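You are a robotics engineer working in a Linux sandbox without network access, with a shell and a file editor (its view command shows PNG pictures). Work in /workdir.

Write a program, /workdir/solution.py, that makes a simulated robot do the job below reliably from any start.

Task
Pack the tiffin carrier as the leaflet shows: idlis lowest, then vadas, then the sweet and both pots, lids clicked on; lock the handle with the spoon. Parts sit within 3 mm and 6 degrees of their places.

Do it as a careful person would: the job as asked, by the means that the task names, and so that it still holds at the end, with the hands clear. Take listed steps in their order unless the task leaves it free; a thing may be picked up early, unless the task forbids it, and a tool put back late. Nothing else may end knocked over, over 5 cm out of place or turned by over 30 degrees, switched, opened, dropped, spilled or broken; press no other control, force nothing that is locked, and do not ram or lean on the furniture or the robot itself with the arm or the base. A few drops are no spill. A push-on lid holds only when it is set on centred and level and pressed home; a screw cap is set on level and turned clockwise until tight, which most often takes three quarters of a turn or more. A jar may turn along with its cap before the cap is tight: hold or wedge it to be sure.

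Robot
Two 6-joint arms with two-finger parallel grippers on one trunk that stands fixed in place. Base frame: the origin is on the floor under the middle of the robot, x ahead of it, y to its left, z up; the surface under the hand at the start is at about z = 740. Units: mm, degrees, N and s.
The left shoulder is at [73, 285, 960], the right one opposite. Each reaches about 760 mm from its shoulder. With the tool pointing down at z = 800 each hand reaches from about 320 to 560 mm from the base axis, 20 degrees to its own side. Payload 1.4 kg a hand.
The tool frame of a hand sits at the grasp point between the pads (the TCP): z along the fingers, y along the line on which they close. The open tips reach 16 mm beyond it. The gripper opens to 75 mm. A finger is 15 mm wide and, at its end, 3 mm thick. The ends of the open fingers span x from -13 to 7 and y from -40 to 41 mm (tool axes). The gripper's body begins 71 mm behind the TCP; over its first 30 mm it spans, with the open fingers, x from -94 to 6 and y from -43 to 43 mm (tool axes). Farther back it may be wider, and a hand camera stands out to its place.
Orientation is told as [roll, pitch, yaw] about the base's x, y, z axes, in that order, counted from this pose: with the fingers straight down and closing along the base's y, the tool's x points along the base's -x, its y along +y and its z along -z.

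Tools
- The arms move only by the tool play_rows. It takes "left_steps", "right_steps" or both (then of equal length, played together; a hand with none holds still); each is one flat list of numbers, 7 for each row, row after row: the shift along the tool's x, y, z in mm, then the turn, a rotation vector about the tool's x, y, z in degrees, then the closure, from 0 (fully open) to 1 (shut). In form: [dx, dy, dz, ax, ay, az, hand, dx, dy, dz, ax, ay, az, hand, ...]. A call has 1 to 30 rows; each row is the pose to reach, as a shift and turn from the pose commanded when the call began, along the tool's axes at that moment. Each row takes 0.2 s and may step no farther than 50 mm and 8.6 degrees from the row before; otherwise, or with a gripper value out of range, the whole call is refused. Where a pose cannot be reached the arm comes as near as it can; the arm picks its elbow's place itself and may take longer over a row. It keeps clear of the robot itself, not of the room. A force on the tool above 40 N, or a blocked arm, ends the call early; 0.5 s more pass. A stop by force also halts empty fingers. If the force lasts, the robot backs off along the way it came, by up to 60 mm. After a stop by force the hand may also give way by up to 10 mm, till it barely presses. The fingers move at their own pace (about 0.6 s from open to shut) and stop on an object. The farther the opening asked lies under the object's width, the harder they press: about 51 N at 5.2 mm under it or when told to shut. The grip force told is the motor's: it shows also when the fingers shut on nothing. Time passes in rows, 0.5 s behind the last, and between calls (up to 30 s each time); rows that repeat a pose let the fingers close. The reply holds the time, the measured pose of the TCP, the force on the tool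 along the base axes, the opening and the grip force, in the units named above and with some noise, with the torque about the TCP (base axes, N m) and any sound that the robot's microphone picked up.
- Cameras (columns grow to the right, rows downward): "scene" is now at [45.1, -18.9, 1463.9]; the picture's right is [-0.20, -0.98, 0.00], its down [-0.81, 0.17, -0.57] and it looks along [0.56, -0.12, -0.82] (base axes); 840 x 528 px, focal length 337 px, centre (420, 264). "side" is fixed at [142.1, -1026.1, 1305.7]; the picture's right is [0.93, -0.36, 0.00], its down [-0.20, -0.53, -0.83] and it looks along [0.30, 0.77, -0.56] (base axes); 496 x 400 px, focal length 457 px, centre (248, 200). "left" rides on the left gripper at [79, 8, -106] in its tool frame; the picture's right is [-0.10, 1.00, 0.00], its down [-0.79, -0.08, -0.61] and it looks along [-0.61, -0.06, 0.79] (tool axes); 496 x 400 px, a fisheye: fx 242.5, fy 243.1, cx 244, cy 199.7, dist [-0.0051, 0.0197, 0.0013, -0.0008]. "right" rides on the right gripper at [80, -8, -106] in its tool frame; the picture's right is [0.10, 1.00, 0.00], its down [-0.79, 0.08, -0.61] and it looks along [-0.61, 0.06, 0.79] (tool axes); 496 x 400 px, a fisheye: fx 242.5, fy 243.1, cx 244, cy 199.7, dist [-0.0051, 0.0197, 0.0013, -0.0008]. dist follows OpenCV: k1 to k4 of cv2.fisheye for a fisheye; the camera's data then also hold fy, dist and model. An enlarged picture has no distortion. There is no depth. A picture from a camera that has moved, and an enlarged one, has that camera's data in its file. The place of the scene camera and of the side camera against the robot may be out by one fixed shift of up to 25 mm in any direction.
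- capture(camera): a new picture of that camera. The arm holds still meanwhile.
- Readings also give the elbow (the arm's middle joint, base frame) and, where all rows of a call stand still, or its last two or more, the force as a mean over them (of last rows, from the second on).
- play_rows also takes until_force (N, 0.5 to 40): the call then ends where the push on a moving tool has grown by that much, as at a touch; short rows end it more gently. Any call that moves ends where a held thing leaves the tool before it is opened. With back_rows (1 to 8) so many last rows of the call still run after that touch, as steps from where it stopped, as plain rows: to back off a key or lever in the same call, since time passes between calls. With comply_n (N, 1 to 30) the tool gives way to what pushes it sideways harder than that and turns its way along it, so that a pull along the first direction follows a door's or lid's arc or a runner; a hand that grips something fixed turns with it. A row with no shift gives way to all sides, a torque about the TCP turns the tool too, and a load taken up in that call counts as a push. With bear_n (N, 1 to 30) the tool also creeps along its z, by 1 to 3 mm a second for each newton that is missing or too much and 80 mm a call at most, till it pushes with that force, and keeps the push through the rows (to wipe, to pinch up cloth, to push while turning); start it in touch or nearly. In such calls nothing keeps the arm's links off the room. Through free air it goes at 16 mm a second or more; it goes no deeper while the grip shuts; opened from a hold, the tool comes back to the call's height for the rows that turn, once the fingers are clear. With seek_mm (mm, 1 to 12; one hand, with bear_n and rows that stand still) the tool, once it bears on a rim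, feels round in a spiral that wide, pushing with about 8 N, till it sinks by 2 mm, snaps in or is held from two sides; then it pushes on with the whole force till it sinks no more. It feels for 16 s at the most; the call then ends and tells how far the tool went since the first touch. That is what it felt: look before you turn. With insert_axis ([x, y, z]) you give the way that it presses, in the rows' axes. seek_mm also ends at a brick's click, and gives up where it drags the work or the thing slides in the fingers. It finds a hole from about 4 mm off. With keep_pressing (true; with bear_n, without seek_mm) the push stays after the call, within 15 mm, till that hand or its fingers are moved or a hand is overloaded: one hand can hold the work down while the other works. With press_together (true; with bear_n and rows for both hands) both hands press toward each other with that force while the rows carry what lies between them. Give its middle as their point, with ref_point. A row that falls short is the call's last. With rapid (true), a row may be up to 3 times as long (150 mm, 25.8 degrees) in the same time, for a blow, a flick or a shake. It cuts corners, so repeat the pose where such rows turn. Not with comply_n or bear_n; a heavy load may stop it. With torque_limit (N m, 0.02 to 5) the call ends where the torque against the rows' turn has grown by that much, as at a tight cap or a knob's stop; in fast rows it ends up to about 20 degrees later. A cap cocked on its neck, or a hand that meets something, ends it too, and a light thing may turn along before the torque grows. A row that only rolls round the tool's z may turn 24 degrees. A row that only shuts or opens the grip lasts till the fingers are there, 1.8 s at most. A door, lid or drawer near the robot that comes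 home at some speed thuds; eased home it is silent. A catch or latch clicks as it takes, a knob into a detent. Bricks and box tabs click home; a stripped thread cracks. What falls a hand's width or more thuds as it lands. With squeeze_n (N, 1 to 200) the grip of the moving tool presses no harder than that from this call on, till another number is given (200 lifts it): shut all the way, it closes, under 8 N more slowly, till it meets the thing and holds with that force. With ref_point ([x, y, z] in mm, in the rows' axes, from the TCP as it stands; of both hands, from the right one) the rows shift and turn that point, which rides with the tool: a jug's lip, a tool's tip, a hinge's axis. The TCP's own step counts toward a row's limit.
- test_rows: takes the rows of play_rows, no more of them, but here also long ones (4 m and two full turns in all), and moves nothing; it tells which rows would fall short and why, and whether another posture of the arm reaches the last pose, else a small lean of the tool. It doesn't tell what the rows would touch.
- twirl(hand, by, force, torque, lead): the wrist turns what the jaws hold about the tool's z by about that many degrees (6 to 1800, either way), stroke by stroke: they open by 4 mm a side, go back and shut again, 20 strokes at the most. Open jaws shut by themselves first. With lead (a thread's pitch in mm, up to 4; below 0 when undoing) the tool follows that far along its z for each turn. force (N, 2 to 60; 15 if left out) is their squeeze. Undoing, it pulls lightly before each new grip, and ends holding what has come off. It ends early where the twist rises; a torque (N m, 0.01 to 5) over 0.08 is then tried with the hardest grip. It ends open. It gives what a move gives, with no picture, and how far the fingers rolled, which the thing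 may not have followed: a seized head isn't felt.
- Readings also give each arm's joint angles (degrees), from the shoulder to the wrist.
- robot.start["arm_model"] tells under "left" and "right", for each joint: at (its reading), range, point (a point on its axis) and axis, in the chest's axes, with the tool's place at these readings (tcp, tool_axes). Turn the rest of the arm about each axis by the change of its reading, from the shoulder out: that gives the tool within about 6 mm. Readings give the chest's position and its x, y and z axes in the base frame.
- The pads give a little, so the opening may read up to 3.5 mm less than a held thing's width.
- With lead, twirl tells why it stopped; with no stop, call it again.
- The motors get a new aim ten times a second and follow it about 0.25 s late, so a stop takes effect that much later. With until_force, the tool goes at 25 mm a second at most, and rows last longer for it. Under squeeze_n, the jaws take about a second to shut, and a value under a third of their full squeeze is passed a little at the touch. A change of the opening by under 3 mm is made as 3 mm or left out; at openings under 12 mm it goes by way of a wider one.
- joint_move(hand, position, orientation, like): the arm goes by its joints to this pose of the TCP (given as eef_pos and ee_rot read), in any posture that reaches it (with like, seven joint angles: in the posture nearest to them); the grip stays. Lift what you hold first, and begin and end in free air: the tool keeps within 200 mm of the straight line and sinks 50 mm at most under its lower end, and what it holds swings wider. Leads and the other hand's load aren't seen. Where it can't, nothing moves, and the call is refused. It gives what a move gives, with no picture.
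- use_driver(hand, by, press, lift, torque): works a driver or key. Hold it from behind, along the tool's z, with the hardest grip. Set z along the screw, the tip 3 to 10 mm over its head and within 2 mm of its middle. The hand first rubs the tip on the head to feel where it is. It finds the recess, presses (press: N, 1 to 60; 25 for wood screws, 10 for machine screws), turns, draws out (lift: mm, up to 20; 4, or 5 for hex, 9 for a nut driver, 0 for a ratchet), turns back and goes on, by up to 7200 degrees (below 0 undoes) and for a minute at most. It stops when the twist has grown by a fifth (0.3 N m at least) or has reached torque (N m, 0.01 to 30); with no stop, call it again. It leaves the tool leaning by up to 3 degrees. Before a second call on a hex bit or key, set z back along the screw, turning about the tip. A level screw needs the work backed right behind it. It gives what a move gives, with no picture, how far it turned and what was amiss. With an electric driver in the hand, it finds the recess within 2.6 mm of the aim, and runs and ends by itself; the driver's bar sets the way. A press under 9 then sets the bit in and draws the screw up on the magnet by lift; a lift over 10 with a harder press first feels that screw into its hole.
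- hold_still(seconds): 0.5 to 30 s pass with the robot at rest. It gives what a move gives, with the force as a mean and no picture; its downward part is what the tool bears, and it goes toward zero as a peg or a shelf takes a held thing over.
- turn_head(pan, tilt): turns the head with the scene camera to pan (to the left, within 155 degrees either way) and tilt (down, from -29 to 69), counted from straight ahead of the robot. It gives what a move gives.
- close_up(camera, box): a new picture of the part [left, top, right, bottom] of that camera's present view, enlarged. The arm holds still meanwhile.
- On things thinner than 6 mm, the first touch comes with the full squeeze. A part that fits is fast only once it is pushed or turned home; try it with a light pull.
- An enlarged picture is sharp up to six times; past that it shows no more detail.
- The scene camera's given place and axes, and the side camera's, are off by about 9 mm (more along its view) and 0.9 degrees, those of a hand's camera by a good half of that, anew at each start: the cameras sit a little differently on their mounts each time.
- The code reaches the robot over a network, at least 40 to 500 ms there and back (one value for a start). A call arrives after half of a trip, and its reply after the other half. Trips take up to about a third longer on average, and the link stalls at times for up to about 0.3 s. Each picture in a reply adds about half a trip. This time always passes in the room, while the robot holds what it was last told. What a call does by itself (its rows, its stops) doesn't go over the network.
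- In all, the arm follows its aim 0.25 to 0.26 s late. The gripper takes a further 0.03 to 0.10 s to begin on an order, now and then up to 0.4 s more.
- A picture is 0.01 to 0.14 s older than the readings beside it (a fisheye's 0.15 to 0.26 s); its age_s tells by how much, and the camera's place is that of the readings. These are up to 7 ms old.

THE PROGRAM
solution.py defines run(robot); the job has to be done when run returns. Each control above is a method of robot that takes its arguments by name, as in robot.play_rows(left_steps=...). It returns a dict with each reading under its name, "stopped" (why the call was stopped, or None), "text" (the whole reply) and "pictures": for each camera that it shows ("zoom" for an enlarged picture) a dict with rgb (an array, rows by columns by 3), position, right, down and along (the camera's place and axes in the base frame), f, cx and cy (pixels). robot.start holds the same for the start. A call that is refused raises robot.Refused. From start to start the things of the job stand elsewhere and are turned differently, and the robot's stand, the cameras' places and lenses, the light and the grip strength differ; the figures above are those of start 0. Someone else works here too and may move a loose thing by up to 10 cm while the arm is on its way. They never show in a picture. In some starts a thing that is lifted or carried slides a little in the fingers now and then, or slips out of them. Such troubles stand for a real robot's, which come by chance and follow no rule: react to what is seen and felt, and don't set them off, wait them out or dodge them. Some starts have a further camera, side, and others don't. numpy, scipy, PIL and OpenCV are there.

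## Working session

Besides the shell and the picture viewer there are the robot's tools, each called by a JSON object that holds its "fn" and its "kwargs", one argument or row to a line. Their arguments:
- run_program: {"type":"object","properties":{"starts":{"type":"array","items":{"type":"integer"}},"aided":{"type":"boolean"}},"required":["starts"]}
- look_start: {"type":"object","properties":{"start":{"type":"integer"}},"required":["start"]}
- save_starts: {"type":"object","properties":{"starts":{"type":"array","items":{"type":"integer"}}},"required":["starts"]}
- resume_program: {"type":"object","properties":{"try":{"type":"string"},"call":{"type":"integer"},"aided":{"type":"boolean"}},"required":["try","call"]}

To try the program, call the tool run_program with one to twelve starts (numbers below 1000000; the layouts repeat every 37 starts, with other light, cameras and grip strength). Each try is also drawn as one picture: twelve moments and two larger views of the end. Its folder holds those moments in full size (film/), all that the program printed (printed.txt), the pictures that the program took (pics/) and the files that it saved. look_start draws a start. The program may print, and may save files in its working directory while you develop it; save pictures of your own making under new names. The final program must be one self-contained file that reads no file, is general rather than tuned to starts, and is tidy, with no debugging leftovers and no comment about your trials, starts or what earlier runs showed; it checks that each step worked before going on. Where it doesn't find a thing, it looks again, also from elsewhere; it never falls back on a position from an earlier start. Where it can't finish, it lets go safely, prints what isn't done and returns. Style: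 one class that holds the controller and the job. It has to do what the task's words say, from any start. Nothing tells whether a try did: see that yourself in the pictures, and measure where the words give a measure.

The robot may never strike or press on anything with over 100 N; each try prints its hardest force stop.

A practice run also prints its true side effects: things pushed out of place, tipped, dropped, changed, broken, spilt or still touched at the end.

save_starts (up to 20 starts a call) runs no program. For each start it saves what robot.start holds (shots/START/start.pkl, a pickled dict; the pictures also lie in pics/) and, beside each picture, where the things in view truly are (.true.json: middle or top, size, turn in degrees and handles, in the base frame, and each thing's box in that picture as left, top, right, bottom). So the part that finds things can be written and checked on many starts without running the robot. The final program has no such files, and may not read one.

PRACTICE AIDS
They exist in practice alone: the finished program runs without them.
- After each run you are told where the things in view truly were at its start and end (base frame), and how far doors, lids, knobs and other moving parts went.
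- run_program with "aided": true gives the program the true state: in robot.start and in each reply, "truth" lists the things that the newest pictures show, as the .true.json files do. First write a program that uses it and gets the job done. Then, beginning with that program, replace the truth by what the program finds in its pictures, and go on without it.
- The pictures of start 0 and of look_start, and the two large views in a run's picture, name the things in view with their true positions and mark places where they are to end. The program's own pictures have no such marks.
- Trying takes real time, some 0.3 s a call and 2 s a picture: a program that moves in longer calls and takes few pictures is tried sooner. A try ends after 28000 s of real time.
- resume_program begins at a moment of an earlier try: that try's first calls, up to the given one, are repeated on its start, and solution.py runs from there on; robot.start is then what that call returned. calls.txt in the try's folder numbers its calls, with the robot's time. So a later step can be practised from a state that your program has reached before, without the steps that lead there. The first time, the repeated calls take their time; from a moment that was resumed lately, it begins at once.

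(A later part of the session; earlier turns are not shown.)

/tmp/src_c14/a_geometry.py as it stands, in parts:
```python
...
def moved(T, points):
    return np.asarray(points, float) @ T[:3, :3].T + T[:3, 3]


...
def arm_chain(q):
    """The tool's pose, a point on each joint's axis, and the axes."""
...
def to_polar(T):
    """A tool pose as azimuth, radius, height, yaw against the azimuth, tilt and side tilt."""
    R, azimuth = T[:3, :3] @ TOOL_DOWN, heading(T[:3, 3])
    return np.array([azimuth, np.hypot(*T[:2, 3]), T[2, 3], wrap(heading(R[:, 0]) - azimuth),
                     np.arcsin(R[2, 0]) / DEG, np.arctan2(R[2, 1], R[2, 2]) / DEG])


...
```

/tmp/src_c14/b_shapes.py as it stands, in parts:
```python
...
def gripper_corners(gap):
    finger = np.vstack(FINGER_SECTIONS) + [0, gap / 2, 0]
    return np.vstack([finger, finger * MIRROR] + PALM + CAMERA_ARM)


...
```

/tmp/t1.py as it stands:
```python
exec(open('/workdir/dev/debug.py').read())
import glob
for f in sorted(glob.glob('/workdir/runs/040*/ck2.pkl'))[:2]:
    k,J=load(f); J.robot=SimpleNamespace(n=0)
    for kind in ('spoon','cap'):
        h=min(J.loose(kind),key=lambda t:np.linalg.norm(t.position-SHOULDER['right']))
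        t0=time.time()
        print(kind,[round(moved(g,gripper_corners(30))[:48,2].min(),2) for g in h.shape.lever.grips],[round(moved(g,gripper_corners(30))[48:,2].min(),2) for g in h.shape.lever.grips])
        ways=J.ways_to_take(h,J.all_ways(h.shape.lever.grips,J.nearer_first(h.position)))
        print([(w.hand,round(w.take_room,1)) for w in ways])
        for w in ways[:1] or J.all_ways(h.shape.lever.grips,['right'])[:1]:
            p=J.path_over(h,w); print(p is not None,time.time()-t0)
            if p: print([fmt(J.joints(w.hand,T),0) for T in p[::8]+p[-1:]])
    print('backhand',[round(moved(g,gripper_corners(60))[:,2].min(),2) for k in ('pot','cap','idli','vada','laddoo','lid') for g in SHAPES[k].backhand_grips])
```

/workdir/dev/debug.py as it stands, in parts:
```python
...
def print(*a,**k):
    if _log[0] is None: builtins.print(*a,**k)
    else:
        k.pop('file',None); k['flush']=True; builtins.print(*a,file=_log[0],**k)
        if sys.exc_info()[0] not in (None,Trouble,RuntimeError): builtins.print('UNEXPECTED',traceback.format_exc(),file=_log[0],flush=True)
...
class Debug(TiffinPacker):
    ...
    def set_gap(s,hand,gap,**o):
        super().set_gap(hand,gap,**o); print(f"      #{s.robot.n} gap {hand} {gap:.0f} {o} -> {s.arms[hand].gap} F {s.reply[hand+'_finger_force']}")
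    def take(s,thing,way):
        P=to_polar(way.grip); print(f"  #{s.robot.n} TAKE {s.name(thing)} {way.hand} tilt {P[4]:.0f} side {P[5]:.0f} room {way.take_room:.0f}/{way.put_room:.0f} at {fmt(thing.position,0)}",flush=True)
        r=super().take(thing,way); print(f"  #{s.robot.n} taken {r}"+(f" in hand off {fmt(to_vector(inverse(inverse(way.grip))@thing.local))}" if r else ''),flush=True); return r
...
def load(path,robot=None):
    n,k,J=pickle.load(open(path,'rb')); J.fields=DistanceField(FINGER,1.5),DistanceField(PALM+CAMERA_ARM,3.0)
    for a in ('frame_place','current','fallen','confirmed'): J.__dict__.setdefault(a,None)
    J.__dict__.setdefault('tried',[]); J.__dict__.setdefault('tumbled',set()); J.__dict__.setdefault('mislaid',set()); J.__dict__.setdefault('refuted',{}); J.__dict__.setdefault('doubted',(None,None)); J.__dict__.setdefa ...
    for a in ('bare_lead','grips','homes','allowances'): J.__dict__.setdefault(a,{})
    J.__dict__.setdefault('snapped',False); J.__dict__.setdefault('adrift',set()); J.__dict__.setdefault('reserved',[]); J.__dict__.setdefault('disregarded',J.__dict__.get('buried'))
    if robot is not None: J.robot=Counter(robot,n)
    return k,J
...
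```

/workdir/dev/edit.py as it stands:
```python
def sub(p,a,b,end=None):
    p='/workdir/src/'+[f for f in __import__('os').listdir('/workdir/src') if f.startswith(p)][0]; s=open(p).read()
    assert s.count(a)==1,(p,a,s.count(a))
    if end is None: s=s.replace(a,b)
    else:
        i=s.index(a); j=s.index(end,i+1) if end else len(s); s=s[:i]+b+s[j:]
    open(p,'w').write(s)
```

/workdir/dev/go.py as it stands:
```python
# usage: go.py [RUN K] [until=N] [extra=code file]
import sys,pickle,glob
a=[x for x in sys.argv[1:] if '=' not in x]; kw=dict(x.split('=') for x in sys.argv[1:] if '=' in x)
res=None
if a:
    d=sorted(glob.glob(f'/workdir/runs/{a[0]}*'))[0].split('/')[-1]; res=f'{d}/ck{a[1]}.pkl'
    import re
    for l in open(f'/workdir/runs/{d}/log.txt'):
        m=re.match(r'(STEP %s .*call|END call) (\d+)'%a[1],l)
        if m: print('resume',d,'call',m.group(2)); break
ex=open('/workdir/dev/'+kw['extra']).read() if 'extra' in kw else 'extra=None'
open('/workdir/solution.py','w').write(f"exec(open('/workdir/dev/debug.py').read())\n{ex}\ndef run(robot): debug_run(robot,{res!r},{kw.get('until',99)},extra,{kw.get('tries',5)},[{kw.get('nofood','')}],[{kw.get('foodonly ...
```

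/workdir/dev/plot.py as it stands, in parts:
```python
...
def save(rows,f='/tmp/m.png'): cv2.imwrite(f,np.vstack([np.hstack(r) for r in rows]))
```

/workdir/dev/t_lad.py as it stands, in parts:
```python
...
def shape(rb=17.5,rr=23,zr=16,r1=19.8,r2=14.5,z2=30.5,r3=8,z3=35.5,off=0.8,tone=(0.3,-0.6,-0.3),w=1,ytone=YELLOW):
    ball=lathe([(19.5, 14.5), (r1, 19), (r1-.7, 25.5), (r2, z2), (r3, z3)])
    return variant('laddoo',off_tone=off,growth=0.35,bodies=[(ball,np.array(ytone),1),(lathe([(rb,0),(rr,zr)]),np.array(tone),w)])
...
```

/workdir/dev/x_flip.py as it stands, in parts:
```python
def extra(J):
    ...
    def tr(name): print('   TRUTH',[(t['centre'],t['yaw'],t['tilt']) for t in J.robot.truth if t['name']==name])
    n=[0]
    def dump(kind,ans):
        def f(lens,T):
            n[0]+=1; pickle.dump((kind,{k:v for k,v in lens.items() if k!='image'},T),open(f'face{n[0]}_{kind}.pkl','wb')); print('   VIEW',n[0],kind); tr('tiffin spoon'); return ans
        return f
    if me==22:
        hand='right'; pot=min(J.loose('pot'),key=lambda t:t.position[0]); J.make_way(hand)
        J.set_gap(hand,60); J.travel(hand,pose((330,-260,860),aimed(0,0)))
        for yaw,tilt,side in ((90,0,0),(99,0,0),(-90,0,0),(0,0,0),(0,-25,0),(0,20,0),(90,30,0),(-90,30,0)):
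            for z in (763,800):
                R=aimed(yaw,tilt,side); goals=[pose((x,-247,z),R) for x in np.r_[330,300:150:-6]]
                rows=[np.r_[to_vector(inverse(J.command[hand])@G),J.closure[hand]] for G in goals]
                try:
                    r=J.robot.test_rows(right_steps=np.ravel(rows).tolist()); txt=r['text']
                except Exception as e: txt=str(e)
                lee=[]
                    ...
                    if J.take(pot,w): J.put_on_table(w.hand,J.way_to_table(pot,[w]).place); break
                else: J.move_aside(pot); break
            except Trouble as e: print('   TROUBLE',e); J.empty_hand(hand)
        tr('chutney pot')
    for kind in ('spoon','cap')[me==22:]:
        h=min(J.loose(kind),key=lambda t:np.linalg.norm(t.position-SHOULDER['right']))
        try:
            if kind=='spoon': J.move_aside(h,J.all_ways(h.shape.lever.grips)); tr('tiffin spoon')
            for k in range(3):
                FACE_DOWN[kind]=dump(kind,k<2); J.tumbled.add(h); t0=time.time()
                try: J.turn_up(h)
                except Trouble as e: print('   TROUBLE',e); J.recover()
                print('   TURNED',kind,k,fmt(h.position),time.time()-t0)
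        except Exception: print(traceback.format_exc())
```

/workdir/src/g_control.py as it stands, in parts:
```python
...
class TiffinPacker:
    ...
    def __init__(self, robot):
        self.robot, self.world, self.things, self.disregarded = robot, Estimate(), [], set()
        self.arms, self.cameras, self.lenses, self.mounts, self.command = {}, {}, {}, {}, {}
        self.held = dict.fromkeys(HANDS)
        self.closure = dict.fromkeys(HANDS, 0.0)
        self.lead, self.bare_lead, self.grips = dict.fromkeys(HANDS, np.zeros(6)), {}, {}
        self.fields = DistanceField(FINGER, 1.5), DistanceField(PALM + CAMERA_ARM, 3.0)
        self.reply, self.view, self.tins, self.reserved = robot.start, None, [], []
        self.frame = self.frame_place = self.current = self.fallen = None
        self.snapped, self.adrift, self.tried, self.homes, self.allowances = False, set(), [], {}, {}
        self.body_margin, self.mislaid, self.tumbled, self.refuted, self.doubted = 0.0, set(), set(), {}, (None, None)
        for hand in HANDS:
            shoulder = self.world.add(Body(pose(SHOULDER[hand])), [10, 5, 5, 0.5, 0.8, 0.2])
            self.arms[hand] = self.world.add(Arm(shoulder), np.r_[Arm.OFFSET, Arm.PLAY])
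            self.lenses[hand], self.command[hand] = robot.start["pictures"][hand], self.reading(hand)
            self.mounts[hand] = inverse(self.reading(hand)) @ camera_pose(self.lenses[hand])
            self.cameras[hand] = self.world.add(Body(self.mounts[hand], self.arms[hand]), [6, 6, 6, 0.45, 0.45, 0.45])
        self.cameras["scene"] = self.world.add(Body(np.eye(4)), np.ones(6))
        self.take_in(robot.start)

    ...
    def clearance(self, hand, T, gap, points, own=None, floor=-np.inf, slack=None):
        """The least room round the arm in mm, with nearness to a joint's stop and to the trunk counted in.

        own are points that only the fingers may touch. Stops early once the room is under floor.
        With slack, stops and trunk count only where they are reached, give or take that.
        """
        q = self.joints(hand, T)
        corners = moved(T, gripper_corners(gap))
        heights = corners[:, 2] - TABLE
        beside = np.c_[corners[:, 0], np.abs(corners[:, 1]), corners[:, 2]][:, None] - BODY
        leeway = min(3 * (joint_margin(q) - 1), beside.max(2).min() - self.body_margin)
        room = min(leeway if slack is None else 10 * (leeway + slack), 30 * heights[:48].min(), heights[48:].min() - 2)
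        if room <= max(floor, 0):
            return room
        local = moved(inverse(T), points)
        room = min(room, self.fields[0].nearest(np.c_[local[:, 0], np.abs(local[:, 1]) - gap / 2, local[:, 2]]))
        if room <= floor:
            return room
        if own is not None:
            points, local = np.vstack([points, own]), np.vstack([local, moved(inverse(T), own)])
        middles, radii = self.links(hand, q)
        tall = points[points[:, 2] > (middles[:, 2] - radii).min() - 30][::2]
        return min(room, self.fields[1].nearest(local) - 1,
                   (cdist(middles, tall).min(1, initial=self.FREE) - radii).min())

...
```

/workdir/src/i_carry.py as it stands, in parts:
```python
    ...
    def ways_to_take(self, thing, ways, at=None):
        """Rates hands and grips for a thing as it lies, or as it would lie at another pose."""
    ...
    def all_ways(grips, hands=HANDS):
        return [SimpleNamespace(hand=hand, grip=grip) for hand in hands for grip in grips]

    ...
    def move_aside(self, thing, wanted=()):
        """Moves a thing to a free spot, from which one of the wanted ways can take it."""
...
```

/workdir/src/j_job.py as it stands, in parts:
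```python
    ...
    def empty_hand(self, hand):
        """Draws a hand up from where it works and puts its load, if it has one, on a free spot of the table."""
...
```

```bash
cd /workdir; sed -n '/^END\|STEP 1/,$p' runs/042_start22/log.txt | grep -v "^      ~\|^      [a-z]*[0-9] \|sighting" | cut -c1-420 | tail -90; tail -25 runs/042_start20/log.txt | cut -c1-200
```

```text
STEP 1 checking the hands call 68 t 55 real 181 cpu 27
      #70 travel left to [-20 364 35 0 12 0] miss 0.9
      #71 gap left 18 {} -> 17.9 F 0.1
      #74 travel left to [-20 388 35 55 24 0] miss 1.3
      #75 gap left 45 {} -> 44.8 F 0.0
      #79 travel left to [-20 388 35 -55 24 0] miss 1.1
      #80 gap left 72 {} -> 71.8 F 0.0
      #83 travel left to [-10 400 35 0 30 20] miss 0.9
      #86 travel left to [70 255 50 0 16 0] miss 2.9
      #88 travel right to [10 364 35 0 12 0] miss 1.3
      #89 gap right 18 {} -> 18.2 F 0.1
      #92 travel right to [10 388 35 55 24 0] miss 0.6
      #93 gap right 45 {} -> 45.2 F 0.1
      #97 travel right to [10 388 35 -55 24 0] miss 1.2
      #98 gap right 72 {} -> 72.6 F 0.2
      #101 travel right to [20 400 35 0 30 20] miss 1.0
      left offsets [-0.5 0.0 -0.5 -3.0 1.2 -1.5] shoulder [-3.4 -2.4 -1.7 0.1 0.1 -0.0] cam [0.3 -1.4 1.0 0.7 -0.1 0.4]
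      right offsets [-0.6 0.2 -0.2 -1.0 -0.1 2.1] shoulder [0.4 -2.9 -0.2 0.0 0.2 -0.0] cam [2.4 3.2 8.7 0.3 0.4 0.2]
END call 102 t 141 real 283
      #103 gap right 60 {} -> 60.4 F 0.1
      #104 travel right to [8 273 -100 -8 0 0] miss 14.5
   SCAN 90 0 763 model row 16 right hand would fall short: row 16, 17, 18, 19, 20, 21, 22, 23, 24, 25, 26 (row 16: the arm would meet the robot's body; short by 5.0 mm and 0.0 degrees; no clear posture reaches the last pose from here)
   SCAN 90 0 800 model row 16 right hand would fall short: row 16, 17, 18, 19, 20, 21, 22, 23, 24, 25, 26 (row 16: the arm would meet the robot's body; short by 5.0 mm and 0.0 degrees; no clear posture reaches the last pose from here)
   SCAN 99 0 763 model row 14 right hand would fall short: row 14, 15, 16, 17, 18, 19, 20, 21, 22, 23, 24, 25, 26 (row 14: the arm would meet the robot's body; short by 6.0 mm and 0.0 degrees; no clear posture reaches the last pose from here)
   SCAN 99 0 800 model row 14 right hand would fall short: row 14, 15, 16, 17, 18, 19, 20, 21, 22, 23, 24, 25, 26 (row 14: the arm would meet the robot's body; short by 5.0 mm and 0.0 degrees; no clear posture reaches the last pose from here)
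   SCAN -90 0 763 model row 16 right hand would fall short: row 16, 17, 18, 19, 20, 21, 22, 23, 24, 25, 26 (row 16: the arm would meet the robot's body; short by 5.0 mm and 0.0 degrees; no clear posture reaches the last pose from here)
   SCAN -90 0 800 model row 16 right hand would fall short: row 16, 17, 18, 19, 20, 21, 22, 23, 24, 25, 26 (row 16: the arm would meet the robot's body; short by 4.0 mm and 0.0 degrees; no clear posture reaches the last pose from here)
   SCAN 0 0 763 model row 7 right hand would fall short: row 20, 21, 22, 23, 24, 25, 26 (row 20: the arm would meet the robot's body; short by 9.0 mm and 0.0 degrees; no clear posture reaches the last pose from here; it does with the tool turned by [0.0, 30.0, 0.0] degrees about the base axes)
   SCAN 0 0 800 model row 10 right hand would fall short: row 19, 20, 21, 22, 23, 24, 25, 26 (row 19: the arm would meet the robot's body; short by 6.0 mm and 0.0 degrees; no clear posture reaches the last pose from here)
   SCAN 0 -25 763 model row 18 every row is in reach
   SCAN 0 -25 800 model row 18 right hand would fall short: row 24, 25, 26 (row 24: the arm would meet the robot's body; short by 6.0 mm and 0.0 degrees; no clear posture reaches the last pose from here)
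   SCAN 0 20 763 model row 2 right hand would fall short: row 3, 4, 5, 6, 7, 8, 9, 10, 11, 12, 13, 14, 15, 16, 17, 18, 19, 20, 21, 22, 23, 24, 25, 26 (row 3: the arm would meet the robot's body; short by 9.0 mm and 0.0 degrees; no clear posture reaches the last pose from here)
   SCAN 0 20 800 model row 3 right hand would fall short: row 13, 14, 15, 16, 17, 18, 19, 20, 21, 22, 23, 24, 25, 26 (row 13: the arm would meet the robot's body; short by 5.0 mm and 0.0 degrees; no clear posture reaches the last pose from here)
   SCAN 90 30 763 model row 16 right hand would fall short: row 16, 17, 18, 19, 20, 21, 22, 23, 24, 25, 26 (row 16: the arm would meet the robot's body; short by 5.0 mm and 0.0 degrees; no clear posture reaches the last pose from here)
   SCAN 90 30 800 model row 16 right hand would fall short: row 16, 17, 18, 19, 20, 21, 22, 23, 24, 25, 26 (row 16: the arm would meet the robot's body; short by 4.0 mm and 0.0 degrees; no clear posture reaches the last pose from here)
   SCAN -90 30 763 model row 16 right hand would fall short: row 8, 9, 10, 11, 12, 13, 14, 15, 16, 17, 18, 19, 20, 21, 22, 23, 24, 25, 26 (row 8: joint 6 at its end (1 is at the shoulder); short by 6.0 mm and 0.0 degrees; no clear posture reaches the last pose from here)
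   SCAN -90 30 800 model row 16 right hand would fall short: row 8, 9, 10, 11, 12, 13, 14, 15, 16, 17, 18, 19, 20, 21, 22, 23, 24, 25, 26 (row 8: joint 6 at its end (1 is at the shoulder); short by 6.0 mm and 0.0 degrees; no clear posture reaches the last pose from here)
   WAYS [('left', 26, np.float64(6.2)), ('left', 32, np.float64(7.2)), ('left', 38, np.float64(7.2)), ('left', 44, np.float64(7.3)), ('left', 50, np.float64(9.2)), ('left', 54, np.float64(-1.3)), ('left', -14, np.float64(7.2)), ('left', -24, np.float64(14.0)), ('left', -34, np.float64(1.3)), ('right', 0, np.float64(6.7)), ('right', 10, np.float64(6.5)), ('right', 18, np.float64(6.4)), ('right', 26, np.float64(6.4)), 
   READ [-5.1 -4.0 1.9 0.0 -0.8 2.7]
  #120 TAKE pot0 left tilt 50 side 0 room 9/0 at [226 -250 740]
      #122 travel right to [-85 255 50 0 16 0] miss 0.8
      #123 gap left 60 {} -> 59.7 F 0.1
      #126 travel left to [-73 571 -158 -68 50 0] miss 2.4
      #128 reach left 7.2>1.7 in 1 off [-1.3 -0.8 1.1] lead [-0.8 -0.5 0.7 -0.1 0.1 -0.0] F [0.3 0.5 -0.1]
      #132 reach left 11.6>2.0 in 3 off [-2.0 0.2 -0.6] lead [-2.1 -0.1 1.3 -0.1 0.2 -0.1] F [2.7 -3.5 -0.8]
      #133 gap left 0 {'squeeze_n': 12} -> 41.8 F 8.6
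  #135 taken True in hand off [0.3 0.0 -1.6 0.0 -0.5 0.1]
      #136 travel left to [-72 580 -154 -8 50 0] miss 4.8
      #139 reach left 13.9>0.8 in 2 off [0.3 -0.5 0.9] lead [-0.7 -2.2 3.6 -0.6 -0.2 -0.1] F [-0.3 -0.1 -0.4]
      #141 gap left 56 {} -> 55.9 F 0.1
   TRUTH [([232.0, -257.0, 755.0], 75.0, 0), ([571.0, -208.0, 755.0], -84.0, 0)]
      #146 travel left to [70 255 50 0 16 0] miss 1.8
      #149 travel right to [28 238 -127 26 39 28] miss 1.5
   VIEW 1 cap
   TRUTH [([230.0, -561.0, 754.0], -83.0, 0)]
   #151 NOTE over -42 96.00 [240.00 -160.00 740.00] 0.00
Traceback (most recent call last):
  File "solution.py", line 40, in extra
    try: J.turn_up(h)
         ~~~~~~~~~^^^
  File "/tmp/all_0.py", line 1778, in turn_up
    if self.take(thing, way):
       ~~~~~~~~~^^^^^^^^^^^^
  File "<string>", line 67, in take
AttributeError: 'types.SimpleNamespace' object has no attribute 'put_room'

UNEXPECTED Traceback (most recent call last):
  File "solution.py", line 40, in extra
    try: J.turn_up(h)
         ~~~~~~~~~^^^
  File "/tmp/all_0.py", line 1778, in turn_up
    if self.take(thing, way):
       ~~~~~~~~~^^^^^^^^^^^^
  File "<string>", line 67, in take
AttributeError: 'types.SimpleNamespace' object has no attribute 'put_room'

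      #84 travel right to [14 395 -121 5 43 20] miss 1.7
      ~85 r cap1 ok1 sc 0.92 sh 1.00 su 1 ch [-0.8 -0.2 0.4 0.1 0.0 -0.0] pr [2.4 1.6 1.5]
   VIEW 2 cap
   TRUTH [([504.0, -319.0, 742.0], 60.0, 1)]
   #86 NOTE over -42 96.00 [440.00 -200.00 740.00] 90.00
Traceback (most recent call last):
  File "solution.py", line 40, in extra
    try: J.turn_up(h)
         ~~~~~~~~~^^^
  File "/tmp/all_0.py", line 1778, in turn_up
    if self.take(thing, way):
       ~~~~~~~~~^^^^^^^^^^^^
  File "<string>", line 67, in take
AttributeError: 'types.SimpleNamespace' object has no attribute 'put_room'

UNEXPECTED Traceback (most recent call last):
  File "solution.py", line 40, in extra
    try: J.turn_up(h)
         ~~~~~~~~~^^^
  File "/tmp/all_0.py", line 1778, in turn_up
    if self.take(thing, way):
       ~~~~~~~~~^^^^^^^^^^^^
  File "<string>", line 67, in take
AttributeError: 'types.SimpleNamespace' object has no attribute 'put_room'
```

```bash
cd /workdir && sed -i "s/{way.put_room:.0f} at/{getattr(way,'put_room',0):.0f} at/" dev/debug.py && cat > /tmp/e2.py <<'E'
exec(open('/workdir/dev/edit.py').read())
sub('g','''        beside = np.c_[corners[:, 0]''','''        if corners[:, 0].min() < BODY[0, 0] + 50:
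            # The robot keeps clear of its body by what the joints read.
            corners = moved(arm_chain(q)[0], gripper_corners(gap)) + SHOULDER[hand]
        beside = np.c_[corners[:, 0]''')
sub('g','''self.doubted = 0.0, set()''','''self.doubted = 5.0, set()''')
E
python /tmp/e2.py && python - <<'E'
s=open('/workdir/dev/x_flip.py').read()
a=s.index("        J.set_gap(hand,60); J.travel"); b=s.index("    for kind in ('spoon','cap')")
s=s[:a]+'''        for k in range(3):
            try:
                ways=J.ways_to_take(pot,J.all_ways(pot.shape.grips+pot.shape.backhand_grips)); print('   WAYS',[(w.hand[0],round(to_polar(w.grip)[4]),round(float(w.take_room),1)) for w in ways])
                J.move_aside(pot); break
            except Trouble as e: print('   TROUBLE',e); J.empty_hand(hand)
        tr('chutney pot')
'''+s[b:]
open('/workdir/dev/x_flip.py','w').write(s)
E
python /tmp/t1.py | grep NOTE;  python dev/go.py until=2 extra=x_flip.py
```

```text
   #0 NOTE over -78 84.00 [480.00 -400.00 740.00] 90.00
   #0 NOTE over -42 91.00 [360.00 -420.00 740.00] 90.00
   #0 NOTE over -78 84.00 [340.00 -600.00 740.00] 60.00
   #0 NOTE over -42 91.00 [360.00 -280.00 740.00] -120.00
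```

{"fn": "run_program", "kwargs": {
  "starts": [22,20,21,23],
  "aided": true
}}

```text
start 22: the program ran to its end; ended at 319 s after 174 calls; force stops 0; side effects: none; picture: runs/043_start22/film.png
truly, at the start (base frame, mm): tiffin frame middle [445.0, -203.0, 833.0], turned -174.0 degrees; tiffin tin middle [555.0, -60.0, 766.0], turned 0.0 degrees; tiffin tin middle [491.0, -450.0, 766.0], turned -28.0 degrees; tiffin tin middle [505.0, 175.0, 766.0], turned -166.0 degrees; idli middle [336.0, 230.0, 755.0], turned -93.0 degrees; vada middle [258.0, 234.0, 754.0], turned -93.0 degrees; idli middle [332.0, 152.0, 755.0], turned -93.0 degrees; vada middle [254.0, 156.0, 754.0], turned -93.0 degrees; idli middle [328.0, 74.0, 755.0], turned -93.0 degrees; vada middle [250.0, 78.0, 754.0], turned -93.0 degrees; chutney pot middle [218.0, -247.0, 755.0], turned 14.0 degrees; chutney pot middle [571.0, -208.0, 755.0], turned -84.0 degrees; laddoo sweet middle [432.0, -83.0, 758.0], turned 163.0 degrees; tiffin lid middle [481.0, -675.0, 752.0], turned 34.0 degrees; carrying handle middle [332.0, -596.0, 765.0], turned 63.0 degrees; tiffin spoon middle [230.0, -561.0, 754.0], turned -83.0 degrees
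truly, at the end (base frame, mm): tiffin frame middle [445.0, -203.0, 833.0], turned -174.0 degrees; tiffin tin middle [555.0, -60.0, 766.0], turned 0.0 degrees; tiffin tin middle [491.0, -450.0, 766.0], turned -28.0 degrees; tiffin tin middle [505.0, 175.0, 766.0], turned -166.0 degrees; idli middle [336.0, 230.0, 755.0], turned -93.0 degrees; vada middle [258.0, 234.0, 754.0], turned -93.0 degrees; idli middle [332.0, 152.0, 755.0], turned -93.0 degrees; vada middle [254.0, 156.0, 754.0], turned -93.0 degrees; idli middle [328.0, 74.0, 755.0], turned -93.0 degrees; vada middle [250.0, 78.0, 754.0], turned -93.0 degrees; chutney pot middle [234.0, -256.0, 755.0], turned -45.0 degrees; chutney pot middle [571.0, -208.0, 755.0], turned -84.0 degrees; laddoo sweet middle [432.0, -83.0, 758.0], turned 163.0 degrees; tiffin lid middle [481.0, -675.0, 752.0], turned 34.0 degrees; carrying handle middle [332.0, -596.0, 765.0], turned 63.0 degrees; tiffin spoon middle [230.0, -561.0, 754.0], turned -83.0 degrees

start 20: the program ran to its end; ended at 519 s after 323 calls; force stops 0; side effects: none; picture: runs/043_start20/film.png
truly, at the start (base frame, mm): tiffin frame middle [661.0, -105.0, 833.0], turned -83.0 degrees; tiffin tin middle [660.0, 94.0, 766.0], turned 94.0 degrees; tiffin tin middle [665.0, -290.0, 766.0], turned -157.0 degrees; tiffin tin middle [741.0, 329.0, 766.0], turned -85.0 degrees; idli middle [469.0, 314.0, 755.0], turned -82.0 degrees; vada middle [392.0, 303.0, 754.0], turned -82.0 degrees; idli middle [480.0, 237.0, 755.0], turned -82.0 degrees; vada middle [403.0, 226.0, 754.0], turned -82.0 degrees; idli middle [491.0, 160.0, 755.0], turned -82.0 degrees; vada middle [414.0, 149.0, 754.0], turned -82.0 degrees; chutney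 pot middle [540.0, -148.0, 755.0], turned -29.0 degrees; chutney pot middle [385.0, -560.0, 755.0], turned 38.0 degrees; laddoo sweet middle [497.0, -34.0, 758.0], turned 98.0 degrees; tiffin lid middle [666.0, -523.0, 752.0], turned 26.0 degrees; carrying handle middle [514.0, -424.0, 765.0], turned -125.0 degrees; tiffin spoon middle [405.0, -373.0, 754.0], turned -90.0 degrees
truly, at the end (base frame, mm): tiffin frame middle [661.0, -105.0, 833.0], turned -83.0 degrees; tiffin tin middle [660.0, 94.0, 766.0], turned 94.0 degrees; tiffin tin middle [665.0, -290.0, 766.0], turned -157.0 degrees; tiffin tin middle [741.0, 329.0, 766.0], turned -85.0 degrees; idli middle [469.0, 314.0, 755.0], turned -82.0 degrees; vada middle [392.0, 303.0, 754.0], turned -82.0 degrees; idli middle [480.0, 237.0, 755.0], turned -82.0 degrees; vada middle [403.0, 226.0, 754.0], turned -82.0 degrees; idli middle [491.0, 160.0, 755.0], turned -82.0 degrees; vada middle [414.0, 149.0, 754.0], turned -82.0 degrees; chutney pot middle [540.0, -148.0, 755.0], turned -29.0 degrees; chutney pot middle [385.0, -560.0, 755.0], turned 38.0 degrees; laddoo sweet middle [497.0, -34.0, 758.0], turned 98.0 degrees; tiffin lid middle [666.0, -523.0, 752.0], turned 26.0 degrees; carrying handle middle [514.0, -424.0, 765.0], turned -125.0 degrees; tiffin spoon middle [352.0, -380.0, 742.0], turned -97.0 degrees

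start 21: the program ran to its end; ended at 355 s after 241 calls; force stops 0; side effects: none; picture: runs/043_start21/film.png
truly, at the start (base frame, mm): tiffin frame middle [549.0, -268.0, 833.0], turned -158.0 degrees; tiffin tin middle [555.0, -21.0, 766.0], turned 143.0 degrees; tiffin tin middle [368.0, -196.0, 766.0], turned -20.0 degrees; tiffin tin middle [628.0, 203.0, 766.0], turned -8.0 degrees; idli middle [355.0, 190.0, 755.0], turned -100.0 degrees; vada middle [278.0, 204.0, 754.0], turned -100.0 degrees; idli middle [341.0, 113.0, 755.0], turned -100.0 degrees; vada middle [265.0, 127.0, 754.0], turned -100.0 degrees; idli middle [327.0, 36.0, 755.0], turned -100.0 degrees; vada middle [251.0, 50.0, 754.0], turned -100.0 degrees; chutney pot middle [239.0, -232.0, 755.0], turned 113.0 degrees; chutney pot middle [567.0, -446.0, 755.0], turned -135.0 degrees; laddoo sweet middle [225.0, -119.0, 758.0], turned -20.0 degrees; tiffin lid middle [582.0, -574.0, 752.0], turned 106.0 degrees; carrying handle middle [339.0, -405.0, 765.0], turned 97.0 degrees; tiffin spoon middle [297.0, -592.0, 754.0], turned -94.0 degrees
truly, at the end (base frame, mm): tiffin frame middle [549.0, -268.0, 833.0], turned -158.0 degrees; tiffin tin middle [555.0, -21.0, 766.0], turned 143.0 degrees; tiffin tin middle [368.0, -196.0, 766.0], turned -20.0 degrees; tiffin tin middle [628.0, 203.0, 766.0], turned -8.0 degrees; idli middle [355.0, 190.0, 755.0], turned -100.0 degrees; vada middle [278.0, 204.0, 754.0], turned -100.0 degrees; idli middle [341.0, 113.0, 755.0], turned -100.0 degrees; vada middle [265.0, 127.0, 754.0], turned -100.0 degrees; idli middle [327.0, 36.0, 755.0], turned -100.0 degrees; vada middle [251.0, 50.0, 754.0], turned -100.0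 degrees; chutney pot middle [239.0, -232.0, 755.0], turned 113.0 degrees; chutney pot middle [567.0, -446.0, 755.0], turned -135.0 degrees; laddoo sweet middle [225.0, -119.0, 758.0], turned -20.0 degrees; tiffin lid middle [582.0, -574.0, 752.0], turned 106.0 degrees; carrying handle middle [309.0, -330.0, 765.0], turned 94.0 degrees; tiffin spoon middle [380.0, -629.0, 742.0], turned -127.0 degrees

start 23: the program ran to its end; ended at 492 s after 278 calls; force stops 0; side effects: none; picture: runs/043_start23/film.png
truly, at the start (base frame, mm): tiffin frame middle [658.0, -101.0, 833.0], turned -124.0 degrees; tiffin tin middle [629.0, 74.0, 766.0], turned -10.0 degrees; tiffin tin middle [631.0, -268.0, 766.0], turned 0.0 degrees; tiffin tin middle [743.0, 280.0, 766.0], turned 82.0 degrees; idli middle [475.0, 276.0, 755.0], turned -93.0 degrees; vada middle [397.0, 280.0, 754.0], turned -93.0 degrees; idli middle [471.0, 198.0, 755.0], turned -93.0 degrees; vada middle [393.0, 203.0, 754.0], turned -93.0 degrees; idli middle [467.0, 121.0, 755.0], turned -93.0 degrees; vada middle [389.0, 125.0, 754.0], turned -93.0 degrees; chutney pot middle [363.0, -259.0, 755.0], turned 2.0 degrees; chutney pot middle [544.0, -558.0, 755.0], turned 34.0 degrees; laddoo sweet middle [420.0, -181.0, 758.0], turned 161.0 degrees; tiffin lid middle [761.0, -511.0, 752.0], turned -179.0 degrees; carrying handle middle [499.0, -416.0, 765.0], turned 120.0 degrees; tiffin spoon middle [357.0, -460.0, 754.0], turned -88.0 degrees
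truly, at the end (base frame, mm): tiffin frame middle [658.0, -101.0, 833.0], turned -124.0 degrees; tiffin tin middle [629.0, 74.0, 766.0], turned -10.0 degrees; tiffin tin middle [631.0, -268.0, 766.0], turned 0.0 degrees; tiffin tin middle [743.0, 280.0, 766.0], turned 82.0 degrees; idli middle [475.0, 276.0, 755.0], turned -93.0 degrees; vada middle [397.0, 280.0, 754.0], turned -93.0 degrees; idli middle [471.0, 198.0, 755.0], turned -93.0 degrees; vada middle [393.0, 203.0, 754.0], turned -93.0 degrees; idli middle [467.0, 121.0, 755.0], turned -93.0 degrees; vada middle [389.0, 125.0, 754.0], turned -93.0 degrees; chutney pot middle [363.0, -259.0, 755.0], turned 2.0 degrees; chutney pot middle [544.0, -558.0, 755.0], turned 34.0 degrees; laddoo sweet middle [420.0, -181.0, 758.0], turned 161.0 degrees; tiffin lid middle [761.0, -511.0, 752.0], turned -179.0 degrees; carrying handle middle [499.0, -416.0, 765.0], turned 120.0 degrees; tiffin spoon middle [453.0, -562.0, 742.0], turned 60.0 degrees
```

```bash
cd /workdir; for s in 20 21 23 22; do echo == $s; sed -n '/^END/,$p' runs/043_start$s/log.txt | grep -v "^      ~\|sighting\|reach \|travel " | grep -v "gap .* {} \|gap [a-z]* [1-9]" | cut -c1-150 | head -48; done; python - <<'E'
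import glob,pickle
from PIL import Image,ImageDraw
import numpy as np
fs=[sorted(glob.glob(f'/workdir/runs/043_start{s}/face*.pkl')) for s in (20,21,23,22)]
M=Image.new('RGB',(330*6,330*4))
for r,row in enumerate(fs):
    for c,f in enumerate(row[:6]):
        k,l,T=pickle.load(open(f,'rb')); im=Image.fromarray(l['rgb']).resize((330,330),Image.LANCZOS); ImageDraw.Draw(im).text((3,3),f[-22:],fill=(255,255,0)); M.paste(im,(330*c,330*r))
M.save('/tmp/m.png')
E
```

```text
== 20
END call 60 t 96 real 130
  #60 TAKE spoon0 right tilt 0 side 0 room 7/39 at [402 -375 751]
      #68 gap right 0 {'squeeze_n': 40.0} -> 6.6 F 46.7
  #70 taken True in hand off [0.3 -0.0 -0.6 0.2 0.3 0.0]
   TRUTH [([504.0, -321.0, 742.0], 60.0, 1)]
   VIEW 1 spoon
   TRUTH [([504.0, -321.0, 742.0], 60.0, 1)]
   #82 NOTE over -78 84.00 [340.00 -340.00 740.00] 90.00
  #82 TAKE spoon0 right tilt 18 side 0 room 10/0 at [502 -321 740]
      #90 gap right 0 {'squeeze_n': 40.0} -> 6.6 F 44.3
  #92 taken True in hand off [-0.5 -0.1 0.4 -0.1 -0.1 0.1]
      #95 gap right 0 {'squeeze_n': 4} -> 6.6 F 44.1
   #97 STOPPED play_rows: stopped in row 22 (right hand): the held thing left the tool; the commanded pose is now the measured one
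   #97 TEXT stopped in row 22 (right hand): the held thing left the tool; the commanded pose is now the measured one
   TROUBLE the spoon slipped out of the fingers @ extra/turn_up/play/send/send/check_hold
   TROUBLE the spoon slipped out of the fingers
  #98 RECOVER 1
   TRUE in frame: frame[0.0 0.0 93.0]y0t0
   TURNED spoon 0 [382.2 -354.7 751.0] 116.66318559646606
   VIEW 2 spoon
   TRUTH [([386.0, -359.0, 752.0], -114.0, 174)]
   #135 NOTE over -78 92.00 [340.00 -360.00 740.00] 90.00
  #135 TAKE spoon0 right tilt 10 side 0 room 6/0 at [383 -356 751]
      #144 gap right 0 {'squeeze_n': 40.0} -> 6.6 F 45.0
  #146 taken True in hand off [-0.3 0.5 -0.5 0.2 -0.8 -0.7]
      #150 gap right 0 {'squeeze_n': 4} -> 6.6 F 44.6
   #152 STOPPED play_rows: stopped in row 22 (right hand): the held thing left the tool; the commanded pose is now the measured one
   #152 TEXT stopped in row 22 (right hand): the held thing left the tool; the commanded pose is now the measured one
   TROUBLE the spoon slipped out of the fingers @ extra/turn_up/play/send/send/check_hold
   TROUBLE the spoon slipped out of the fingers
  #153 RECOVER 2
   TRUE in frame: frame[0.0 0.0 93.0]y0t0
   TURNED spoon 1 [352.8 -382.9 740.0] 125.96828389167786
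   VIEW 3 spoon
   TRUTH [([352.0, -380.0, 742.0], -97.0, 1)]
   TURNED spoon 2 [353.7 -382.4 740.0] 8.973731756210327
   VIEW 4 cap
   TRUTH [([352.0, -380.0, 742.0], -97.0, 1)]
   #194 NOTE over -42 96.00 [440.00 -200.00 740.00] 90.00
  #194 TAKE cap1 right tilt 42 side 0 room 13/0 at [443 -191 740]
      #201 gap right 0 {'squeeze_n': 8} -> 47.9 F 8.7
  #203 taken True in hand off [1.3 -0.0 0.1 -0.4 -0.0 0.2]
      #206 gap right 0 {'squeeze_n': 4} -> 47.9 F 5.5
   TROUBLE lost the cap @ <module>/run/debug_run/extra/turn_up/find_again
   TROUBLE lost the cap
  #237 RECOVER 3
   TRUE in frame: frame[0.0 0.0 93.0]y0t0
   TURNED cap 0 [440.5 -221.4 761.3] 137.01317238807678
== 21
END call 60 t 90 real 126
  #60 TAKE spoon0 right tilt 0 side 0 room 8/39 at [302 -590 751]
      #70 gap right 0 {'squeeze_n': 40.0} -> 6.8 F 48.8
  #72 taken True in hand off [1.5 -0.0 -1.4 0.4 -0.1 0.1]
   TRUTH [([399.0, -603.0, 742.0], -120.0, 1)]
   VIEW 1 spoon
   TRUTH [([399.0, -603.0, 742.0], -120.0, 1)]
   #82 NOTE over -78 84.00 [380.00 -600.00 740.00] 60.00
  #82 TAKE spoon0 right tilt 18 side 0 room 11/0 at [402 -600 740]
      #90 gap right 0 {'squeeze_n': 40.0} -> 6.8 F 47.5
  #92 taken True in hand off [-1.2 0.1 -0.5 0.4 0.5 -0.3]
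      #96 gap right 0 {'squeeze_n': 4} -> 6.8 F 46.4
   #98 STOPPED play_rows: stopped in row 22 (right hand): the held thing left the tool; the commanded pose is now the measured one
   #98 TEXT stopped in row 22 (right hand): the held thing left the tool; the commanded pose is now the measured one
   TROUBLE the spoon slipped out of the fingers @ extra/turn_up/play/send/send/check_hold
   TROUBLE the spoon slipped out of the fingers
  #99 RECOVER 1
   TRUE in frame: frame[0.0 0.0 93.0]y0t0
   TURNED spoon 0 [361.0 -598.0 740.0] 113.42804336547852
   VIEW 2 spoon
   TRUTH [([357.0, -606.0, 743.0], -110.0, 180)]
   #136 NOTE over -78 84.00 [380.00 -600.00 740.00] 60.00
  #136 TAKE spoon0 right tilt 18 side 0 room 12/0 at [360 -598 740]
      #144 gap right 0 {'squeeze_n': 40.0} -> 6.8 F 49.7
  #146 taken True in hand off [0.3 0.5 0.6 0.7 -1.0 -0.2]
      #150 gap right 0 {'squeeze_n': 4} -> 6.8 F 50.3
   #153 STOPPED play_rows: stopped in row 22 (right hand): the held thing left the tool; the commanded pose is now the measured one
   #153 TEXT stopped in row 22 (right hand): the held thing left the tool; the commanded pose is now the measured one
   TROUBLE the spoon slipped out of the fingers @ extra/turn_up/play/send/send/check_hold
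   TROUBLE the spoon slipped out of the fingers
  #154 RECOVER 2
   TRUE in frame: frame[0.0 0.0 93.0]y0t0
   TURNED spoon 1 [382.6 -626.2 740.0] 110.14138507843018
   VIEW 3 spoon
   TRUTH [([380.0, -629.0, 742.0], -127.0, 1)]
   TURNED spoon 2 [383.1 -626.1 740.1] 7.530310869216919
   VIEW 4 cap
   TRUTH [([380.0, -629.0, 742.0], -127.0, 1)]
  #196 TAKE cap1 right tilt -24 side 0 room 10/15 at [232 -338 740]
   TROUBLE something is in the way of the fingers at the cap @ extra/turn_up/move_aside/take/take/grasp
   TROUBLE something is in the way of the fingers at the cap
  #204 RECOVER 3
   TRUE in frame: frame[0.0 0.0 93.0]y0t0
   TURNED cap 0 [232.4 -338.3 740.0] 65.33670091629028
   TURNED cap 1 [232.5 -338.3 740.0] 14.40593695640564
   VIEW 5 cap
   TRUTH [([380.0, -629.0, 742.0], -127.0, 1)]
   TURNED cap 2 [232.1 -338.1 740.1] 6.982574224472046
== 23
END call 58 t 93 real 124
  #58 TAKE spoon0 right tilt 0 side 0 room 7/39 at [352 -460 751]
      #66 gap right 0 {'squeeze_n': 40.0} -> 6.8 F 48.6
  #68 taken True in hand off [0.5 -0.1 -0.7 0.3 0.0 0.0]
   TRUTH [([405.0, -580.0, 742.0], -120.0, 1)]
   VIEW 1 spoon
   TRUTH [([405.0, -580.0, 742.0], -120.0, 1)]
   #79 NOTE over -66 96.00 [400.00 -580.00 740.00] 60.00
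  #79 TAKE spoon0 right tilt 18 side 0 room 11/0 at [402 -578 740]
      #87 gap right 0 {'squeeze_n': 40.0} -> 6.8 F 48.6
  #89 taken True in hand off [-0.6 0.1 0.0 0.6 0.3 -0.2]
      #93 gap right 0 {'squeeze_n': 4} -> 6.8 F 48.1
   TURNED spoon 0 [429.4 -541.5 740.0] 73.93634009361267
   VIEW 2 spoon
   TRUTH [([434.0, -543.0, 742.0], 60.0, 1)]
   #110 NOTE over -66 96.00 [420.00 -600.00 740.00] 60.00
  #110 TAKE spoon0 right tilt 18 side 0 room 13/0 at [430 -542 740]
      #119 gap right 0 {'squeeze_n': 40.0} -> 6.8 F 49.5
  #121 taken True in hand off [0.1 -0.2 -0.6 -0.3 0.3 0.2]
      #124 gap right 0 {'squeeze_n': 4} -> 6.8 F 49.4
   TURNED spoon 1 [446.4 -560.9 740.0] 65.65859127044678
   VIEW 3 spoon
   TRUTH [([453.0, -562.0, 742.0], 60.0, 1)]
   TURNED spoon 2 [446.8 -561.0 740.0] 7.4301862716674805
   VIEW 4 cap
   TRUTH [([453.0, -562.0, 742.0], 60.0, 1)]
   #144 NOTE over -42 96.00 [500.00 -260.00 740.00] 90.00
  #144 TAKE cap1 right tilt 42 side 0 room 13/0 at [476 -306 740]
      #152 gap right 0 {'squeeze_n': 8} -> 47.7 F 6.4
  #154 taken True in hand off [-0.4 0.1 0.0 0.0 0.2 -0.2]
      #158 gap right 0 {'squeeze_n': 4} -> 47.7 F 7.1
   TROUBLE lost the cap @ <module>/run/debug_run/extra/turn_up/find_again
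   TROUBLE lost the cap
  #190 RECOVER 1
   TRUE in frame: frame[0.0 -0.0 93.0]y0t0
   TURNED cap 0 [500.6 -281.6 761.4] 151.1611521244049
   TROUBLE lost the cap @ extra/turn_up/lies_face_down/side_view/sure_of/find_again
   TROUBLE lost the cap
  #247 RECOVER 2
   TRUE in frame: frame[0.0 -0.0 93.0]y0t0
   TURNED cap 1 [500.5 -281.6 761.4] 102.44823265075684
   VIEW 5 cap
   TRUTH [([453.0, -562.0, 742.0], 60.0, 1)]
   TURNED cap 2 [502.7 -280.1 765.4] 9.213548421859741
== 22
END call 102 t 144 real 219
   WAYS [('l', 26, 4.5), ('l', 32, 4.5), ('l', 38, 4.6), ('l', 44, 4.7), ('l', 50, 9.2), ('l', 54, -1.3), ('l', -14, 5.3), ('l', -24, 14.3), ('l', -34
  #102 TAKE pot0 right tilt -24 side 0 room 14/22 at [227 -249 740]
      #109 gap right 0 {'squeeze_n': 12} -> 41.8 F 12.0
  #111 taken True in hand off [-0.0 -0.1 -0.3 -0.1 0.5 0.1]
   TRUTH [([234.0, -256.0, 755.0], -45.0, 0), ([571.0, -208.0, 755.0], -84.0, 0)]
   VIEW 1 cap
   TRUTH [([230.0, -561.0, 754.0], -83.0, 0)]
   #122 NOTE over -42 96.00 [240.00 -160.00 740.00] 0.00
  #122 TAKE cap1 right tilt 42 side 0 room 12/0 at [247 -166 740]
      #129 gap right 0 {'squeeze_n': 8} -> 47.5 F 10.3
  #131 taken True in hand off [1.2 0.1 -1.1 0.4 0.3 0.3]
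      #134 gap right 0 {'squeeze_n': 4} -> 47.9 F 6.6
   TURNED cap 0 [247.9 -159.3 740.0] 62.21978402137756
   VIEW 2 cap
   TRUTH [([230.0, -561.0, 754.0], -83.0, 0)]
   #148 NOTE over -42 96.00 [260.00 -160.00 740.00] 60.00
  #148 TAKE cap1 right tilt 42 side 0 room 8/0 at [247 -159 740]
      #155 gap right 0 {'squeeze_n': 8} -> 47.1 F 8.7
  #157 taken True in hand off [0.3 0.1 -1.3 0.1 0.0 0.4]
      #160 gap right 0 {'squeeze_n': 4} -> 47.1 F 5.8
   TURNED cap 1 [238.9 -206.7 740.0] 55.551756858825684
   VIEW 3 cap
   TRUTH [([230.0, -561.0, 754.0], -83.0, 0)]
   TURNED cap 2 [238.8 -206.6 740.1] 10.298110723495483
```

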